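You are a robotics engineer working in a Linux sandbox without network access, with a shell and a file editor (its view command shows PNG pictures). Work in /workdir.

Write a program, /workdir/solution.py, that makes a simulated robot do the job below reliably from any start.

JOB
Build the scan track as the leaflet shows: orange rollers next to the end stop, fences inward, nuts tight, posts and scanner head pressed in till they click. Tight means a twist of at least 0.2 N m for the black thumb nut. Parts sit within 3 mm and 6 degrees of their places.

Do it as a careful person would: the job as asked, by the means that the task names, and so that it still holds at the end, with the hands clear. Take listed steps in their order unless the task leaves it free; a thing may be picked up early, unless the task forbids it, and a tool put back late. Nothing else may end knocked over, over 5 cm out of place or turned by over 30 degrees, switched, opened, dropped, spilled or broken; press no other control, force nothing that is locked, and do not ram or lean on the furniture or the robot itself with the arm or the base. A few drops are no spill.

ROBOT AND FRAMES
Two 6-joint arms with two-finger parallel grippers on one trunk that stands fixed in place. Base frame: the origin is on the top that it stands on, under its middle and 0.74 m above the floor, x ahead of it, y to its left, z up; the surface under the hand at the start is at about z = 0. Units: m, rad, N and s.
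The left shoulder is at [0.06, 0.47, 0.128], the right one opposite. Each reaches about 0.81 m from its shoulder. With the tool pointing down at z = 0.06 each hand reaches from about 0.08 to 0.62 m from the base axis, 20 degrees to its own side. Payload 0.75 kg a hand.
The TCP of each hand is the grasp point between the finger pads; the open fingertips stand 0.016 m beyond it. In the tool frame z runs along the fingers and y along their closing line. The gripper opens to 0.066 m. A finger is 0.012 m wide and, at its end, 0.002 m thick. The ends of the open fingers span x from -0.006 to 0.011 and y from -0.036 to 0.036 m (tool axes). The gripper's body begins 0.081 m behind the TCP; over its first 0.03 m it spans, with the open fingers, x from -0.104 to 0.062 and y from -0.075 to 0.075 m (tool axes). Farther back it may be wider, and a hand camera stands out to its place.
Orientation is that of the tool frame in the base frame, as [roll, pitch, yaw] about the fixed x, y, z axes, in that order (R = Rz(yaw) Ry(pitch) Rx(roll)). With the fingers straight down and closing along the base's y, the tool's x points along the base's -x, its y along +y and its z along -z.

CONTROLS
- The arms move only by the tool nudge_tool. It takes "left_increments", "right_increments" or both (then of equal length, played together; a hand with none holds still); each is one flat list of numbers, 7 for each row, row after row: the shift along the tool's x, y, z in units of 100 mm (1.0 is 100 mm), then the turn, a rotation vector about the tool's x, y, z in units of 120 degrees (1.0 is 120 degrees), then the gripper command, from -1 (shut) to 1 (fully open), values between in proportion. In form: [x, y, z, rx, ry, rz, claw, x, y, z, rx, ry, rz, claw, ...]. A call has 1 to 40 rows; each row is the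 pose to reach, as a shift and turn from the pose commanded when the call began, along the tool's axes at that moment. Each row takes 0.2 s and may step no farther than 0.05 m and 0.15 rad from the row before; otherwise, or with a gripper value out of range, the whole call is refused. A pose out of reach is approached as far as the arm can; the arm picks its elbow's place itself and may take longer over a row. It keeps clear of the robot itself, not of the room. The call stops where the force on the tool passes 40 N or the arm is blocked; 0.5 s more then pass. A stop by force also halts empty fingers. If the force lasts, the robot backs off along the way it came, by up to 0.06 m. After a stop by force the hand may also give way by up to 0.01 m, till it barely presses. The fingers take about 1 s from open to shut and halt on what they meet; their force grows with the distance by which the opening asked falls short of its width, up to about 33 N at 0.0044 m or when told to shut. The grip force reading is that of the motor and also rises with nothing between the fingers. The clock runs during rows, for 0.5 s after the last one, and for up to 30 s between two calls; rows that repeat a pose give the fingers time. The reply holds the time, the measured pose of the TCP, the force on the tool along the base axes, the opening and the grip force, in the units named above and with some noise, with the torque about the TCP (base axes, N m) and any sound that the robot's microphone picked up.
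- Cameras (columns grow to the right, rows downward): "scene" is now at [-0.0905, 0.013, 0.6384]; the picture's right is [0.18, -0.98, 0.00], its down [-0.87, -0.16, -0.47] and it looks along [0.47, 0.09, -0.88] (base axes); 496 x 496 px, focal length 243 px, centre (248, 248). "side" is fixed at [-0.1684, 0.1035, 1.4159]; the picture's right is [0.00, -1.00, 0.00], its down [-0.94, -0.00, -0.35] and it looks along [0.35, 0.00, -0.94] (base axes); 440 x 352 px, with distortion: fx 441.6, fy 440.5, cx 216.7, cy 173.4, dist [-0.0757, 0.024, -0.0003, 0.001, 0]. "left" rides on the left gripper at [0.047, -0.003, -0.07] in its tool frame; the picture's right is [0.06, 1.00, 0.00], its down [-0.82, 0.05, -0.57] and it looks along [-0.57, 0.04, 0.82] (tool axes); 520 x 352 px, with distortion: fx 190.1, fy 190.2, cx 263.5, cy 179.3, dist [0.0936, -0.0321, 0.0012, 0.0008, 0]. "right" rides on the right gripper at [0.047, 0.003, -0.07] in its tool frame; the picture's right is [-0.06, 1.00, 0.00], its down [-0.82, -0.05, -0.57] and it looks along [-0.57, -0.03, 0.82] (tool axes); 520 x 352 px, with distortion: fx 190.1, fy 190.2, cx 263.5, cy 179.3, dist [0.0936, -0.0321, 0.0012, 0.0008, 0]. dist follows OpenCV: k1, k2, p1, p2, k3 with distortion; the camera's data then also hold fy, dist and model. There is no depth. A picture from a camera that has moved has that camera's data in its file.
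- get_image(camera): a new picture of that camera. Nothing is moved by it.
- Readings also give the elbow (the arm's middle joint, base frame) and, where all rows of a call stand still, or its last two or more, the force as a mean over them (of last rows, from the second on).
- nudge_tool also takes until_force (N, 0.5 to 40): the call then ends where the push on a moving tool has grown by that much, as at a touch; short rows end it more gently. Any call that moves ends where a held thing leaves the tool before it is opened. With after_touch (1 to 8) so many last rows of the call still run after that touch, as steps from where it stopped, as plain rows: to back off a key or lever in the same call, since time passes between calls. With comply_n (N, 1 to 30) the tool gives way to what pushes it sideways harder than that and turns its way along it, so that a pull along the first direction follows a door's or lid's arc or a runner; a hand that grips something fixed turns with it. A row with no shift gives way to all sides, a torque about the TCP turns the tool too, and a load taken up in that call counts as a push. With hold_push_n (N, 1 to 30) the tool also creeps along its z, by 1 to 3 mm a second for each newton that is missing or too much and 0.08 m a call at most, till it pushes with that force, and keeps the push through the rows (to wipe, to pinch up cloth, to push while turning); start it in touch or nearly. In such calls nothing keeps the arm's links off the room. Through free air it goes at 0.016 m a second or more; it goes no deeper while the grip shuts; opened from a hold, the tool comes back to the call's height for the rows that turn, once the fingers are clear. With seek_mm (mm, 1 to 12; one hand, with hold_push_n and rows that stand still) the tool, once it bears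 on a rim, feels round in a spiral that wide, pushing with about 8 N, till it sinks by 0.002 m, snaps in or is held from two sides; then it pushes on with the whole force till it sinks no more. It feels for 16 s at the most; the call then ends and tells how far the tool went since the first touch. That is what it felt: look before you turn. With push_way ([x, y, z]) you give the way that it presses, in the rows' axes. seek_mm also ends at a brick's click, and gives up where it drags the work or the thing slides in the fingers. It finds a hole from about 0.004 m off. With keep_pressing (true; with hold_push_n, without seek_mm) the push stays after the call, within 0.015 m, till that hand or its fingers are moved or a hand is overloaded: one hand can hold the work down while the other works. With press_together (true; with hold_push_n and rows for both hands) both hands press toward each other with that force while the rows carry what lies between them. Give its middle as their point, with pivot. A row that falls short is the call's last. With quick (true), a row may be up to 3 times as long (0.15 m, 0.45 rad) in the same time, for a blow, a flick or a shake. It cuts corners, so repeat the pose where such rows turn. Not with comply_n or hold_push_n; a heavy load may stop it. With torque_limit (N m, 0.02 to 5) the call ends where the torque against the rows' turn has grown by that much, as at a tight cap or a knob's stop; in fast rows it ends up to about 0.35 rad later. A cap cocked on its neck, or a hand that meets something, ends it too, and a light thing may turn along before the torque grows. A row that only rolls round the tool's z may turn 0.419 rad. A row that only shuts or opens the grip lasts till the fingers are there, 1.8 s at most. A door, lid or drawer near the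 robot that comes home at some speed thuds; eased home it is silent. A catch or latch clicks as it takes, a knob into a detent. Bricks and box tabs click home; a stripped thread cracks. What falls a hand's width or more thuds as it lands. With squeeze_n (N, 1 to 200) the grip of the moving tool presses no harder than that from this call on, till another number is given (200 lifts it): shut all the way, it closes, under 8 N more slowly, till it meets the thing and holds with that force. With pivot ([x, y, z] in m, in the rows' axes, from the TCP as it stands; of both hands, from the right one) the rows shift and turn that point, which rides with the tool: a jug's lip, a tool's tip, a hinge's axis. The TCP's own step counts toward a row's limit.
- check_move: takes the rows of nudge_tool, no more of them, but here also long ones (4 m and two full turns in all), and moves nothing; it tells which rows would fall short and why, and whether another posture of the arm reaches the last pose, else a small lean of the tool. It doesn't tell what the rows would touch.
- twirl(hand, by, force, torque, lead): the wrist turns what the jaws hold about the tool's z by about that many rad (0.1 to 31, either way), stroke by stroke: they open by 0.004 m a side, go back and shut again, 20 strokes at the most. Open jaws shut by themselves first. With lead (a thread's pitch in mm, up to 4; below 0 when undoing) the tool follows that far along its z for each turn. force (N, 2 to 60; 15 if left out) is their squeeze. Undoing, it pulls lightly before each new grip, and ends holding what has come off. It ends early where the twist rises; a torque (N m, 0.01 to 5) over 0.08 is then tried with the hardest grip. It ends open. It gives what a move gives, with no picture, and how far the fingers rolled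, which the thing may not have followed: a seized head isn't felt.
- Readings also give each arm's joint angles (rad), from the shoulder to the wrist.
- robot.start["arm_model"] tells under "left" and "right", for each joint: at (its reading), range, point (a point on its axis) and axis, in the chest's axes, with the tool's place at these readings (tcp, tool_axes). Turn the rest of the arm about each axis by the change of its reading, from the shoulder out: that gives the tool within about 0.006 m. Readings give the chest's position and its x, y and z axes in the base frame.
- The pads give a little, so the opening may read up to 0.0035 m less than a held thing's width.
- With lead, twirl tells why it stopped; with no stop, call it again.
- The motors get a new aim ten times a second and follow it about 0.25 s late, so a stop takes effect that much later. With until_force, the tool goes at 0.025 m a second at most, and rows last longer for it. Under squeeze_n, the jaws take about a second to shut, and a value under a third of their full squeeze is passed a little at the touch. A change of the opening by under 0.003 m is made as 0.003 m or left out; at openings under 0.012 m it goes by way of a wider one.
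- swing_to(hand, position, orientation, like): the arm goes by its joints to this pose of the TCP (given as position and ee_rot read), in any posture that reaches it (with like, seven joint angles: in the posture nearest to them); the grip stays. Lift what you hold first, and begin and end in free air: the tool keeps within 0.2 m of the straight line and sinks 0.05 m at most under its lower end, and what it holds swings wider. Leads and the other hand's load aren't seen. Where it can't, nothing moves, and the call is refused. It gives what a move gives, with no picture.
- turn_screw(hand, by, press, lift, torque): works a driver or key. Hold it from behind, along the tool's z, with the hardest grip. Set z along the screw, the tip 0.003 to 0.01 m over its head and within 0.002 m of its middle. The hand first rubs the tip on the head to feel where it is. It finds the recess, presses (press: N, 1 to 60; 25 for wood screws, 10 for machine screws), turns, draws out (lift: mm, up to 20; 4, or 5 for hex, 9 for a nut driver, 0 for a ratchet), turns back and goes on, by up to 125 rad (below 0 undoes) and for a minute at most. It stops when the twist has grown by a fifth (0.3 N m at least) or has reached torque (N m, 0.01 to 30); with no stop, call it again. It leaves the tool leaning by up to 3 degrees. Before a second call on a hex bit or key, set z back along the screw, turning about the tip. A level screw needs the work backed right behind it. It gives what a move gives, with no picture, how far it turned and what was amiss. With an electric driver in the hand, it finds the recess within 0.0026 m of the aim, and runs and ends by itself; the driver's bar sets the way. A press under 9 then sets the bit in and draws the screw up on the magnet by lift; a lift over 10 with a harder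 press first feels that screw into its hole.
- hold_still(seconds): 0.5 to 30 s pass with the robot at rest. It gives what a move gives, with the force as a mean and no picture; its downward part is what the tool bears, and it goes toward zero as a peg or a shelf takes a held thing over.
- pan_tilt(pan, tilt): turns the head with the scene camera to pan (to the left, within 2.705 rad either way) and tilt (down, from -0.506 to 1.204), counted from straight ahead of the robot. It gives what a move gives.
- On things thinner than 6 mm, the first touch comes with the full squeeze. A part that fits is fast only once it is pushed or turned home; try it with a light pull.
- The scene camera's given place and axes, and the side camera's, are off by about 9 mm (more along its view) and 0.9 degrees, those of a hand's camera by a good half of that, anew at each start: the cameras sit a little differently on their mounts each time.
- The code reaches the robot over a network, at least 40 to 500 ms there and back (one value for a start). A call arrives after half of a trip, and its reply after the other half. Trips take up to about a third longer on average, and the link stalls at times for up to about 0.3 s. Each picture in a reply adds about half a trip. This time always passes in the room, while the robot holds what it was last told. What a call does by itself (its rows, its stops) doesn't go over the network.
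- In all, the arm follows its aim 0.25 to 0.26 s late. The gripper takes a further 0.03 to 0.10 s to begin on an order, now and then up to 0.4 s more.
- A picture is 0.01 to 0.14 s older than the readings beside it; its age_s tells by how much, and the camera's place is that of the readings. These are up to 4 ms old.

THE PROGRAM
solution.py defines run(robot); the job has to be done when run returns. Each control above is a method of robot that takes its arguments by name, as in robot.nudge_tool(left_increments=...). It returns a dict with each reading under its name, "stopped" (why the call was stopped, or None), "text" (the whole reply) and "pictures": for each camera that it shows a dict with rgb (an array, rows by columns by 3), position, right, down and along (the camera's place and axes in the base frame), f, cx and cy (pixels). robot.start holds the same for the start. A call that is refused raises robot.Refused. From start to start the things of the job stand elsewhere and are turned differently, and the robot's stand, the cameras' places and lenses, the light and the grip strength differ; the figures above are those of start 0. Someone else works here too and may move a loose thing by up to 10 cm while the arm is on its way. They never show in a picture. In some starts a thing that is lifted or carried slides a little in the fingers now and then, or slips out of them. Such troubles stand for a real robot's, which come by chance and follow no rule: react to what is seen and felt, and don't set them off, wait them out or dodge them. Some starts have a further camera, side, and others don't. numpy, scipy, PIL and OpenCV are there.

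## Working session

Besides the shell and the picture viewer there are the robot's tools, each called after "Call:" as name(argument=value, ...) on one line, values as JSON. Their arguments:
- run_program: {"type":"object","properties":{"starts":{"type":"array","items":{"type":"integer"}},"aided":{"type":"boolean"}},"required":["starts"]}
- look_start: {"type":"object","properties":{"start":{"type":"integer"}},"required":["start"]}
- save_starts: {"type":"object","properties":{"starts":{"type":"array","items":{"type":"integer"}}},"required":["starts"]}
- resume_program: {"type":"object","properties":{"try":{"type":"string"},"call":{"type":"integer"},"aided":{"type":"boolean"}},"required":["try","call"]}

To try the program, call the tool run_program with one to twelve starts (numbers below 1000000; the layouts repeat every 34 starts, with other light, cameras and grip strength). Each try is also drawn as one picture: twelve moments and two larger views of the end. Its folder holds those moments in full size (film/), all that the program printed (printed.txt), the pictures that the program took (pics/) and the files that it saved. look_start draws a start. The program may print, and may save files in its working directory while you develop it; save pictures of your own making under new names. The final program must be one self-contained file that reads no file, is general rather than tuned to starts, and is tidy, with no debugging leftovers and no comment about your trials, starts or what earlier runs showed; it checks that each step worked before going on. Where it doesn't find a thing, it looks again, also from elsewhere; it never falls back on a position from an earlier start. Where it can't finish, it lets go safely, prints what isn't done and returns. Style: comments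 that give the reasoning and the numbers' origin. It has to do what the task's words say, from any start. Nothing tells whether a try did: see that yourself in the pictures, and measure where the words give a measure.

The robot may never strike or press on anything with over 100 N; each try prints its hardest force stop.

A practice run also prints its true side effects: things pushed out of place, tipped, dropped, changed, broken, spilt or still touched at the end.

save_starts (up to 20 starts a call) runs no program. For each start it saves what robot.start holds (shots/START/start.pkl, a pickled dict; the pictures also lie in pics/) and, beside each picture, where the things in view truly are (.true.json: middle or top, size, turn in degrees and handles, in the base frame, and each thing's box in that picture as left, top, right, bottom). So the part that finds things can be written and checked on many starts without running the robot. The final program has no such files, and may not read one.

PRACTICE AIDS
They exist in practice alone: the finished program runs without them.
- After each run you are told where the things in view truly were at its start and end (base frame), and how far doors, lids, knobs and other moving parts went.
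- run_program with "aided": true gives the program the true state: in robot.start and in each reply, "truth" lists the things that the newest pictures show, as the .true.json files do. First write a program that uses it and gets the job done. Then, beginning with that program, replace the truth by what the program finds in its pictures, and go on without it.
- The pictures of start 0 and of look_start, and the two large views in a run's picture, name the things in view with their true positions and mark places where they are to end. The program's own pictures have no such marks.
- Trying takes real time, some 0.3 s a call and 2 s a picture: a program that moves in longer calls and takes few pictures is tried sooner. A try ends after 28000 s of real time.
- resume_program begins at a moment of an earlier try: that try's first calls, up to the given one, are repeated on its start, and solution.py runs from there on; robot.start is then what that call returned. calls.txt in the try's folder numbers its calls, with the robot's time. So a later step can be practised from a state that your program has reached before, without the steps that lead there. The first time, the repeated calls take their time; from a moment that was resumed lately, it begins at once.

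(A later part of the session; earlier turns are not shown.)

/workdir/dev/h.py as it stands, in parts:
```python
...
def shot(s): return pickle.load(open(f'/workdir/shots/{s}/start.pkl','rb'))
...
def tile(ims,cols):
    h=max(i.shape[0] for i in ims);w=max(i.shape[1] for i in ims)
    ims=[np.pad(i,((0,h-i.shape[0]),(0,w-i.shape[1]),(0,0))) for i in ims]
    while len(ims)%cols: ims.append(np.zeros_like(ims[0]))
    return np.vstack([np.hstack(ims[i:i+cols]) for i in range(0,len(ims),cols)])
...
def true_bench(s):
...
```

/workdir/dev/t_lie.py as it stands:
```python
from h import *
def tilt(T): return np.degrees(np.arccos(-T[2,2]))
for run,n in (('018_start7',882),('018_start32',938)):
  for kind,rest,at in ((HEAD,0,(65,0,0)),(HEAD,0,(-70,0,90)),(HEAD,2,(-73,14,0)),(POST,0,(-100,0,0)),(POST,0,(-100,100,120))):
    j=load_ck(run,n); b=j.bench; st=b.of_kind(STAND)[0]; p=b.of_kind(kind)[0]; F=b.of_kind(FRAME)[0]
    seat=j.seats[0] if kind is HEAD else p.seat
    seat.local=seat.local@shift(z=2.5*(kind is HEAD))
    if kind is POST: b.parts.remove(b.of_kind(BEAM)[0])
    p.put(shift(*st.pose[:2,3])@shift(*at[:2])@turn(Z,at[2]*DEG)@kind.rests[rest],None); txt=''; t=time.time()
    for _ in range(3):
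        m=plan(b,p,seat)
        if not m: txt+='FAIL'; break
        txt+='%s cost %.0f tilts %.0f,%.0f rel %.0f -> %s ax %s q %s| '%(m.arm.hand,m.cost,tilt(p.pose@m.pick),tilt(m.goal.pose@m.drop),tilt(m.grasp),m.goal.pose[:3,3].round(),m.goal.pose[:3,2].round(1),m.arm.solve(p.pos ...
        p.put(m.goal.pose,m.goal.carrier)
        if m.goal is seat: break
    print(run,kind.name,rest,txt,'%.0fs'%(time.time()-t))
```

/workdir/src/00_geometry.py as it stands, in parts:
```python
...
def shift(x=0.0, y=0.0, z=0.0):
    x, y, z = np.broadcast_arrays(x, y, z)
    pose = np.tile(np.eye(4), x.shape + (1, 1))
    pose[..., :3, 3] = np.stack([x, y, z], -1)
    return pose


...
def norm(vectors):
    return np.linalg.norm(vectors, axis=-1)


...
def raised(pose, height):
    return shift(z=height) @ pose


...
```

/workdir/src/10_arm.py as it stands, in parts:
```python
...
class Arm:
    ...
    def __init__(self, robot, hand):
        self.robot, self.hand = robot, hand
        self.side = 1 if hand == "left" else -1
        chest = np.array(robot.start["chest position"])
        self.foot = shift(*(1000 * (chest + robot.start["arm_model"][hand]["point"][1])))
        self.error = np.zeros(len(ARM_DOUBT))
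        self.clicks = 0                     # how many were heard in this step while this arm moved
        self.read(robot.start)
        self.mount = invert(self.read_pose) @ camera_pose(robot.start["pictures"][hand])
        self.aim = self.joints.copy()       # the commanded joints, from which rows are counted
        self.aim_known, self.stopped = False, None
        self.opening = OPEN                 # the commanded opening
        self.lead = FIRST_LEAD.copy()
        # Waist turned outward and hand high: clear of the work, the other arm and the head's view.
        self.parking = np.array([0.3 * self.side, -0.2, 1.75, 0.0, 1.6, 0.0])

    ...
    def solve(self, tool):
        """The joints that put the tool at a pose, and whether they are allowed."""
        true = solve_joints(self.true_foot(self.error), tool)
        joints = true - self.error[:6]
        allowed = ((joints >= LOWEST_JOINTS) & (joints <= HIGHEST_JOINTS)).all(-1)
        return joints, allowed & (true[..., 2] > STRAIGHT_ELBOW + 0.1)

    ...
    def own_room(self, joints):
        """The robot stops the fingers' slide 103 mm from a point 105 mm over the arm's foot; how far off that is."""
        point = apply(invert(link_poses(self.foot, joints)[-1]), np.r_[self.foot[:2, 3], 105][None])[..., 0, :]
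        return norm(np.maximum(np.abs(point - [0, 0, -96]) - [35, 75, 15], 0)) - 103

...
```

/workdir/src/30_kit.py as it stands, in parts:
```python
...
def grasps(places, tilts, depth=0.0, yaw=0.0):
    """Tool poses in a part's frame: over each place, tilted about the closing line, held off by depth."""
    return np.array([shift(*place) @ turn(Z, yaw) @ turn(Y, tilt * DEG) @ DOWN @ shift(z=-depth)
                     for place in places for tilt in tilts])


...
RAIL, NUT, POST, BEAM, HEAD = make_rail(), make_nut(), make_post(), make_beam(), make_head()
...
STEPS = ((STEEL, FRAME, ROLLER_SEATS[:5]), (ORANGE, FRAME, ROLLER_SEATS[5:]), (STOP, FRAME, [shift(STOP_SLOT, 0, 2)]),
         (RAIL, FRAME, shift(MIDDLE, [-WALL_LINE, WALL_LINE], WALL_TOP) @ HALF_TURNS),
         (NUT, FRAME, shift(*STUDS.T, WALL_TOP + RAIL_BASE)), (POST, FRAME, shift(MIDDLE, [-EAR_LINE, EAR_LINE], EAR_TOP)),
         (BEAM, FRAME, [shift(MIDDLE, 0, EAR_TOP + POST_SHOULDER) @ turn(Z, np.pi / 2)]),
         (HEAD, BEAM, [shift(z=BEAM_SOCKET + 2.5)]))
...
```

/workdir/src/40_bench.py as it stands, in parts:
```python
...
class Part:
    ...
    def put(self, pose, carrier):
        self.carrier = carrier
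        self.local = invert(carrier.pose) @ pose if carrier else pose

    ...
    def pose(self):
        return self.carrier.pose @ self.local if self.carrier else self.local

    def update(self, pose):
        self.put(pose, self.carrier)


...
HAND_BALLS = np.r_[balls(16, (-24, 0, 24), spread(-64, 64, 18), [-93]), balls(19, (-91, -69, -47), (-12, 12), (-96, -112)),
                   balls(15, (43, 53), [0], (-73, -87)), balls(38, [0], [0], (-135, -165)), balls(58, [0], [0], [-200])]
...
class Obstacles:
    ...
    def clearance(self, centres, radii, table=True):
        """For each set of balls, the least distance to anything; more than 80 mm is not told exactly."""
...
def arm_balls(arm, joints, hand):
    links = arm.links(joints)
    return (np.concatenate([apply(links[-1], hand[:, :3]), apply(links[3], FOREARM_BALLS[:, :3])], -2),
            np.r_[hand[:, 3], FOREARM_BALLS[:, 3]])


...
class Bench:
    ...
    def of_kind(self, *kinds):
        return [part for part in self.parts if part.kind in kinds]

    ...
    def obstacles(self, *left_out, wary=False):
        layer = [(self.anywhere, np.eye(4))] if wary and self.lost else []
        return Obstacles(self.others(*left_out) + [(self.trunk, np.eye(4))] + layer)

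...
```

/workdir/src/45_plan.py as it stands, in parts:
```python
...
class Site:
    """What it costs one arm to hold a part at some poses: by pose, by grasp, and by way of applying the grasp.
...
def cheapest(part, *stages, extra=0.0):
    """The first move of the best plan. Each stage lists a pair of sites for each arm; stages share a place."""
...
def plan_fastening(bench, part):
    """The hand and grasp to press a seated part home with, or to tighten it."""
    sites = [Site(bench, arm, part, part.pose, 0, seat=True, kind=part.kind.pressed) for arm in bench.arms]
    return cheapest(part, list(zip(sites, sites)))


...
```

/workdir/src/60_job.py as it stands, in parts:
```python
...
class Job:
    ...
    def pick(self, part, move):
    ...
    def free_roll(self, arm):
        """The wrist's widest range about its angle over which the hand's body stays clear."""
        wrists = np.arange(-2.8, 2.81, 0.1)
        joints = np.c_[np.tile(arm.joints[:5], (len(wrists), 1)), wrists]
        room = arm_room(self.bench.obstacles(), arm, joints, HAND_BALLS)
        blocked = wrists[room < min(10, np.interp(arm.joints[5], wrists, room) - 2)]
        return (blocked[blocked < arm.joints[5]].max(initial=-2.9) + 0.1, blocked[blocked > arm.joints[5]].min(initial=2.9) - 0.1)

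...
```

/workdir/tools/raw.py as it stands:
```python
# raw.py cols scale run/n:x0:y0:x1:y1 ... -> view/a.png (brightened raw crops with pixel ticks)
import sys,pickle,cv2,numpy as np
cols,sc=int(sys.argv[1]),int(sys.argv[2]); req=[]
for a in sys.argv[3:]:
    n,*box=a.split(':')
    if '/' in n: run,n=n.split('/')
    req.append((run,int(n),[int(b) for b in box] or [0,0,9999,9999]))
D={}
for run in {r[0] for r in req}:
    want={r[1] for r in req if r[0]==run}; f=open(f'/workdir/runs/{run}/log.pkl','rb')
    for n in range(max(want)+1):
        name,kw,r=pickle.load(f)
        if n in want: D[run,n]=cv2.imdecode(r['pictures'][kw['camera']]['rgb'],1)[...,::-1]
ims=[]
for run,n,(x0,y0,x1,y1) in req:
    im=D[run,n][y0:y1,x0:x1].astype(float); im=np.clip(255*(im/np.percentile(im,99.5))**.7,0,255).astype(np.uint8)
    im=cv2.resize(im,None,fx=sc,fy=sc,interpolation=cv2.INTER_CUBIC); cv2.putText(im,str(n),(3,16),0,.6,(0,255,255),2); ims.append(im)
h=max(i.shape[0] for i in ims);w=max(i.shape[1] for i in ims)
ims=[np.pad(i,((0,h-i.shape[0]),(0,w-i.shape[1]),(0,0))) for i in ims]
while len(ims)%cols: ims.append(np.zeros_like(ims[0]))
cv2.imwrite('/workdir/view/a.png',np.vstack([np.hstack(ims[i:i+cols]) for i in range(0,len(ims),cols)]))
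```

```bash
cd /workdir && sed -i 's/for kind,rest,at in .*/for kind,rest,at in ((POST,0,(-200,0,0)),(POST,0,(-140,20,200)),(POST,0,(-250,300,90))):/' dev/t_lie.py && python3 dev/t_lie.py; (python3 dev/t_plan.py $(seq 0 16) > /tmp/p1.txt & python3 dev/t_plan.py $(seq 17 33) > /tmp/p2.txt; wait); cat /tmp/p1.txt /tmp/p2.txt | sed -e 's/ste.*| end/end/' | cut -c1-250; grep -c "FAIL\|NOWAY" /tmp/p1.txt /tmp/p2.txt
```

```text
018_start7 post 0 right cost 31 tilts 0,0 rel 90 -> [ 150. -175.    8.] ax [ 0.9 -0.5  0. ] q [2.2 0.  0.8]| right cost 11 tilts 40,50 rel 50 -> [229.  28.  32.] ax [0. 0. 1.] q [2.2 0.7 1.1]|  3s
018_start7 post 0 right cost 31 tilts 0,0 rel 90 -> [ 150. -175.    8.] ax [ 0.9 -0.5  0. ] q [2.5 0.  0.8]| right cost 11 tilts 40,50 rel 50 -> [229.  28.  32.] ax [0. 0. 1.] q [2.2 0.7 1.1]|  3s
018_start7 post 0 FAIL 2s
018_start32 post 0 right cost 21 tilts 0,90 rel 90 -> [247. -46.  33.] ax [ 0. -0.  1.] q [2.3 0.1 0.8]|  2s
018_start32 post 0 right cost 30 tilts 0,0 rel 90 -> [ 200. -250.    8.] ax [-1.  0.  0.] q [2.6 0.1 0.8]| right cost 10 tilts 40,50 rel 50 -> [247. -46.  33.] ax [ 0. -0.  1.] q [ 2.6 -0.8  1. ]|  3s
018_start32 post 0 left cost 13 tilts 30,60 rel 60 -> [247. -46.  33.] ax [ 0. -0.  1.] q [ 1.9 -0.5  0.5]|  5s
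0 end R3 | rai L1 L2 | nut L2!L4/0 L4!L4/0 R12(0,0)>t>L2!L4/0 R12(10,10)>t>L2!L4/0 | pos L12(45,45)!L0/0 R1!L0/0 | bea R10(0,0)>t>L0 | sca R15(45,45)!L0/0 17s
1 end R19(33,30)~>t>L0 | rai L1 L3 | nut L2!L4/0 L10(0,0)!L20/0 L2!L4/0 L2!L4/0 | pos L4!L0/0 R2!L0/0 | bea L5 | sca L9(35,35)!L0/0 5s
2 end R0 | rai R2 R16(18,15)~>t>R1 | nut R12(0,0)>t>L2!L4/0 R12(10,10)>t>L2!L4/0 R2!R4/0 R2!R4/0 | pos R0!R0/0 R1!R1/15 | bea R1 | sca R1!R1/15 11s
3 end R0 | rai L2 L4~ | nut R12(0,0)>t>L2!L4/0 R12(0,0)>t>L2!L4/0 R2!R4/0 R2!R4/0 | pos R1!L0/0 R3!L1/10 | bea R10(0,0)>t>L0 | sca R3!L0/5 8s
4 end R0 | rai R3 L19(25,20)~>t>L2 | nut R12(0,0)>t>L2!L4/0 R12(0,0)>t>L2!L4/0 R2!R4/0 R2!R4/0 | pos R0!L0/5 R3!L3/25 | bea R4 | sca R2!L2/20 9s
5 end R0 | rai L1 L4~ | nut R12(0,0)>t>L2!L4/0 R12(0,0)>t>L2!L4/0 R2!R4/0 R3!R4/0 | pos R1!L0/0 R6!L2/20 | bea R9(35,35) | sca R5!L1/10 9s
6 end R1 | rai L2 L9(20,0)~ | nut R12(0,0)>t>L2!L4/0 R12(0,0)>t>L2!L4/0 R2!R4/0 R2!R4/0 | pos R1!L0/0 R6!L1/15 | bea R10(0,0)>t>L0 | sca R5!L0/5 7s
7 end R0 | rai L3 L17(22,20)~>t>L1 | nut R12(0,0)>t>L2!L4/0 R12(0,0)>t>L2!L4/0 R2!R4/0 R3!R4/0 | pos R0!L0/0 R3!L2/20 | bea R5 | sca R2!L1/15 9s
8 end R0 | rai R1 R4 | nut R13(10,10)>t>L2!L4/0 R14(10,10)>t>L2!L4/0 R2!R4/0 R2!R4/0 | pos R0!R0/0 R0!R0/5 | bea R0 | sca R0!R0/5 7s
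9 end R3 | rai L2 R1 | nut R14(20,20)>t>L2!L4/0 R14(20,20)>t>L2!L4/0 R2!R4/0 R2!R4/0 | pos R0!R0/0 R0!R1/10 | bea R0 | sca R0!R1/10 10s
10 end R1 | rai L1 L3 | nut L3!L4/0 R12(0,0)>t>L2!L4/0 R12(0,0)>t>L2!L4/0 R2!R4/0 | pos R4!L0/0 L8(40,40)!L0/0 | bea R10(0,0)>t>L0 | sca R12(40,40)!L0/0 23s
11 end R0 | rai L1 L3 | nut R12(0,0)>t>L2!L4/0 R12(0,0)>t>L2!L4/0 R2!R5/0 R2!L4/0 | pos R2!L0/0 R6!L0/0 | bea R11(5,5)>t>L0 | sca R7!L0/0 9s
12 end R0 | rai L2 L5~ | nut R14(20,20)>t>L2!L4/0 R14(20,20)>t>L2!L4/0 R2!R4/0 R2!R4/0 | pos R0!L0/0 R1!L1/10 | bea R1 | sca R1!L0/5 8s
13 end R10(0,0)>t>L0 | rai L1 L3~ | nut R12(0,0)>t>L2!L4/0 R12(0,0)>t>L2!L4/0 R2!L4/0 R3!R4/0 | pos R0!L0/0 R2!L0/0 | bea R5 | sca R2!L0/0 10s
14 end R0 | rai R4 R17(18,15)~>t>R2 | nut R12(0,0)>t>L2!L4/0 R2!R4/0 R12(10,10)>t>L2!L4/0 R2!R4/0 | pos R0!R0/0 R1!R2/20 | bea R1 | sca R1!R1/15 11s
15 end R0 | rai R2 L13(21,5)~ | nut R12(0,0)>t>L2!L4/0 R12(0,0)>t>L2!L4/0 R2!R4/0 R2!R4/0 | pos R0!L0/0 R2!L1/15 | bea R2 | sca R1!L1/10 8s
16 end R3 | rai L1 L3~ | nut L2!L4/0 L3!L4/0 R14(0,0)>t>L4!L8/0 R12(4,4)>t>L2!L4/0 | pos R7!L0/0 L12(45,45)!L0/5 | bea R10(0,0)>t>L0 | sca R18(50,50)!L0/0 10s
17 end R0 | rai L2 L7~ | nut R12(10,10)>t>L2!L4/0 R12(10,10)>t>L2!L4/0 R2!R4/0 R2!R4/0 | pos R0!L0/0 R1!L0/5 | bea R6 | sca R1!L0/0 6s
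18 end R0 | rai R2 R6~ | nut R12(0,0)>t>L2!L4/0 R12(4,4)>t>L2!L4/0 R2!R4/0 R2!R4/0 | pos R0!R0/0 R0!R1/15 | bea R0 | sca R0!R1/10 10s
19 end R13(10,0)>t>L0 | rai L1 L2 | nut L2!L4/0 L2!L4/0 L2!L4/0 R12(10,10)>t>L2!L4/0 | pos L5!L0/0 R2!L0/0 | bea L5 | sca L10(35,35)!L0/0 23s
20 end R1 | rai R2 L18(25,20)~>t>L1 | nut R12(0,0)>t>L2!L4/0 R12(0,0)>t>L2!L4/0 R2!R4/0 R2!R4/0 | pos R0!L0/0 R5!L3/20 | bea R5 | sca R3!L1/15 9s
21 end R0 | rai L1 L14(21,5)~ | nut R12(0,0)>t>L2!L4/0 R12(0,0)>t>L2!L4/0 R2!R4/0 R2!R4/0 | pos R0!L0/0 R2!L1/15 | bea R4 | sca R2!L1/10 8s
22 end R0 | rai L2 L18(25,20)~>t>L1 | nut R12(0,0)>t>L2!L4/0 R12(0,0)>t>L2!L4/0 R2!R4/0 R2!R4/0 | pos R0!L0/0 R3!L2/20 | bea R5 | sca R3!L1/15 7s
23 end R6 | rai R1 R3 | nut R2!R4/0 R4!L4/0 R2!R4/0 R2!R4/0 | pos R0!R0/0 R0!R0/0 | bea R0 | sca R0!R0/0 2s
24 end R5~ | rai L1 L3~ | nut L4!L4/0 R12(0,0)>t>L2!L4/0 R14(0,0)>t>L4!L7/0 R4!L4/0 | pos R6!L0/0 L12(45,45)!L0/5 | bea R10(0,0)>t>L0 | sca R16(50,50)!L0/0 10s
25 end R0 | rai L1 L3 | nut L12(4,4)>t>L2!L4/0 L14(20,20)>t>L2!L4/0 R14(4,4)>t>L4!L4/0 R2!R4/0 | pos R4!L0/0 L8(40,40)!L0/0 | bea R10(0,0)>t>L0 | sca R11(40,40)!L0/0 20s
26 end R3 | rai L1 L11(21,5)~ | nut R12(0,0)>t>L2!L4/0 R12(0,0)>t>L2!L4/0 R4!R8/0 R2!R4/0 | pos R0!L0/0 R6!L1/15 | bea R6 | sca R5!L1/10 9s
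27 end R0 | rai R2 R16(18,15)~>t>R2 | nut R12(0,0)>t>L2!L4/0 R12(10,10)>t>L2!L4/0 R2!R4/0 R2!R4/0 | pos R0!R0/0 R2!R3/20 | bea R1 | sca R1!R1/15 22s
28 end R0 | rai R2 R6~ | nut R16(20,20)>t>L2!L4/0 R3!L4/0 R2!R4/0 R12(4,4)>t>R2!R4/0 | pos R0!R0/0 R0!R1/15 | bea R0 | sca R0!R0/5 12s
29 end R0 | rai L1 L2 | nut R13(10,10)>t>L2!L4/0 R13(10,10)>t>L2!L4/0 R2!R4/0 R2!R4/0 | pos R2!L0/0 R6!L0/0 | bea R11(0,0)>t>L1 | sca R7!L0/0 9s
30 end R1 | rai L3 L12(21,5)~ | nut R12(0,0)>t>L2!L4/0 R12(0,0)>t>L2!L4/0 R2!R4/0 R2!R4/0 | pos R1!L0/0 R5!L1/15 | bea R10(0,0)>t>L0 | sca R5!L1/10 8s
31 end R2 | rai L1 L13(21,5)~ | nut L2!L4/0 R12(0,0)>t>L2!L4/0 R5!R10/0 R11(0,0)!R4/0 | pos R1!L0/0 R7!L1/15 | bea R10(0,0)>t>L0 | sca R7!L1/10 12s
32 end R3 | rai R2 R17(22,20)~>t>R1 | nut R12(0,0)>t>L2!L4/0 R12(10,10)>t>L2!L4/0 R2!R4/0 R2!R4/0 | pos R0!R0/0 R1!R2/20 | bea R0 | sca R1!R1/15 16s
33 end R2 | rai L1 L5~ | nut R12(0,0)>t>L2!L4/0 R12(0,0)>t>L2!L4/0 R19(4,4)!L34/4 R2!R4/0 | pos R2!L0/0 R9(40,40)!L0/0 | bea R10(0,0)>t>L0 | sca R9(35,35)!L0/0 9s
/tmp/p1.txt:0
/tmp/p2.txt:0
```

```bash
cd /workdir && cat > dev/t_roll.py <<'E'
from h import *
for s in map(int,sys.argv[1:]):
    b=true_bench(s); job=Job.__new__(Job); job.bench=b; out=[]
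    for kind,base,poses in STEPS[:5]:
        F=b.of_kind(base)[0]
        for p,S in zip(b.of_kind(kind),poses): p.put(F.pose@S,F)
    for p in b.of_kind(NUT):
        p.update(raised(p.pose,8.4)); o=''
        m=plan_fastening(b,p)
        for arm in b.arms:
            site=Site(b,arm,p,p.pose,0,seat=True); mm=cheapest(p,[(site,site)])
            if mm:
                arm.joints=arm.solve(p.pose@mm.pick@shift(z=8))[0]; lo,hi=job.free_roll(arm)
                o+='%s%s%.0f[%.1f %.1f]'%('*'*(m.arm is arm),arm.hand[0],mm.cost,lo,hi)
                if m.arm is arm and hi-lo<4: o+=' <<< r=%.0f t=%.0f '%(norm(p.pose[:2,3]-arm.foot[:2,3]),np.degrees(np.arccos(-mm.pick[2,2])))
        out.append(o)
    if any('<<<' in o for o in out): print(s,' | '.join(out))
E
python3 dev/t_roll.py $(seq 0 33)
```

```text
1 *l0[-2.8 2.8]r667[-2.8 2.8] | *l9[-2.6 -2.4] <<< r=154 t=0  | *l0[-2.8 2.8]r1488[-2.8 2.8] | *l0[-2.8 2.8]
```

```bash
cd /workdir && cat > dev/t_roll2.py <<'E'
from h import *
b=true_bench(1); job=Job.__new__(Job); job.bench=b
for kind,base,poses in STEPS[:5]:
    F=b.of_kind(base)[0]
    for p,S in zip(b.of_kind(kind),poses): p.put(F.pose@S,F)
p=b.of_kind(NUT)[1]; arm=b.arms[0]
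for h in (8.4,0):
    q=arm.solve(raised(p.pose,h)@NUT.grasps[4])[0]; print(q, p.pose[:3,3])
    w=np.arange(-3,3.01,.2); J=np.c_[np.tile(q[:5],(len(w),1)),w]
    print(w); print(arm.own_room(J).round(0)); print(b.obstacles().clearance(*arm_balls(arm,J,HAND_BALLS)).round(0))
print(shot(1)['arm_model']['left']['range'])
E
python3 dev/t_roll2.py; grep "stroke" runs/017_start1/dev.log | awk '{print $1,$3}' | sed -n '8,14p'; grep "stroke" runs/018_start35/dev.log | awk '{print $1,$3}' | sed -n '8,14p'; python3 tools/raw.py 2 1 018_start35/$(grep "fit nut" runs/018_start35/dev.log | sed -n '12p' | sed -e 's/^#\([0-9]*\).*/\1/'); ls runs/018_start35/film
```

```text
[-1.26 -0.58  2.61  0.    1.11 -1.08] [107.25 323.29  51.  ]
[-3.  -2.8 -2.6 -2.4 -2.2 -2.  -1.8 -1.6 -1.4 -1.2 -1.  -0.8 -0.6 -0.4 -0.2  0.   0.2  0.4  0.6  0.8  1.   1.2  1.4  1.6  1.8  2.   2.2  2.4  2.6  2.8  3. ]
[ 27.  20.   9.  -2. -10. -13. -10.  -6.  -8. -12. -11.  -5.   5.  18.  26.  28.  26.  18.   5.  -5. -11. -12.  -8.  -6. -10. -13. -10.  -2.   9.  20.  27.]
[-6. -2.  8. 21. 18. 15. 15. 18. 16. 15. 17. 23. 32. 27. 23. 21. 23. 27. 32. 23. 17. 15. 16. 18. 15. 15. 18. 21.  8. -2. -6.]
[-1.26 -0.56  2.63  0.    1.08 -1.08] [107.25 323.29  51.  ]
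[-3.  -2.8 -2.6 -2.4 -2.2 -2.  -1.8 -1.6 -1.4 -1.2 -1.  -0.8 -0.6 -0.4 -0.2  0.   0.2  0.4  0.6  0.8  1.   1.2  1.4  1.6  1.8  2.   2.2  2.4  2.6  2.8  3. ]
[ 24.  17.   5.  -7. -15. -17. -14. -11. -13. -17. -16. -10.   1.  14.  22.  25.  22.  14.   1. -10. -16. -17. -13. -11. -14. -17. -15.  -7.   5.  17.  24.]
[-11.  -7.   3.  17.  14.  11.  11.  14.  12.  10.  13.  19.  29.  25.  21.  19.  21.  25.  29.  19.  13.  10.  12.  14.  11.  11.  14.  17.   3.  -7. -11.]
[[-3.05433, 3.05433], [-1.81514, 1.22173], [0.0, 0.0], [0.03491, 3.10669], [-3.05433, 3.05433], [-1.8326, 2.19911], [-3.05433, 3.05433]]
#419 7.0
#425 7.3
#432 7.6
#440 7.9
#446 8.2
#452 8.5
#459 8.8
#439 2.5
#445 2.8
#451 3.0
#457 3.3
#463 3.6
#470 3.9
#477 4.2
00_0s.png
01_69s.png
02_130s.png
03_241s.png
04_372s.png
05_577s.png
06_831s.png
07_1022s.png
08_1259s.png
09_1630s.png
10_2005s.png
11_2391s.png
```

```bash
cd /workdir && wc -l src/*.py && ls runs | tail -30
```

```text
   100 src/00_geometry.py
   234 src/10_arm.py
   363 src/20_vision.py
   287 src/30_kit.py
   231 src/40_bench.py
   156 src/45_plan.py
   200 src/50_survey.py
   403 src/60_job.py
   130 src/90_dev.py
  2104 total
013_start8
014_start0
014_start5
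014_start8
015_start0
015_start2
015_start5
015_start8
016_start8
017_start1
017_start10
017_start26
017_start3
017_start31
017_start50
017_start53
017_start9
018_start12
018_start14
018_start24
018_start27
018_start30
018_start32
018_start33
018_start35
018_start4
018_start65
018_start7
018_start87
019_start0
```

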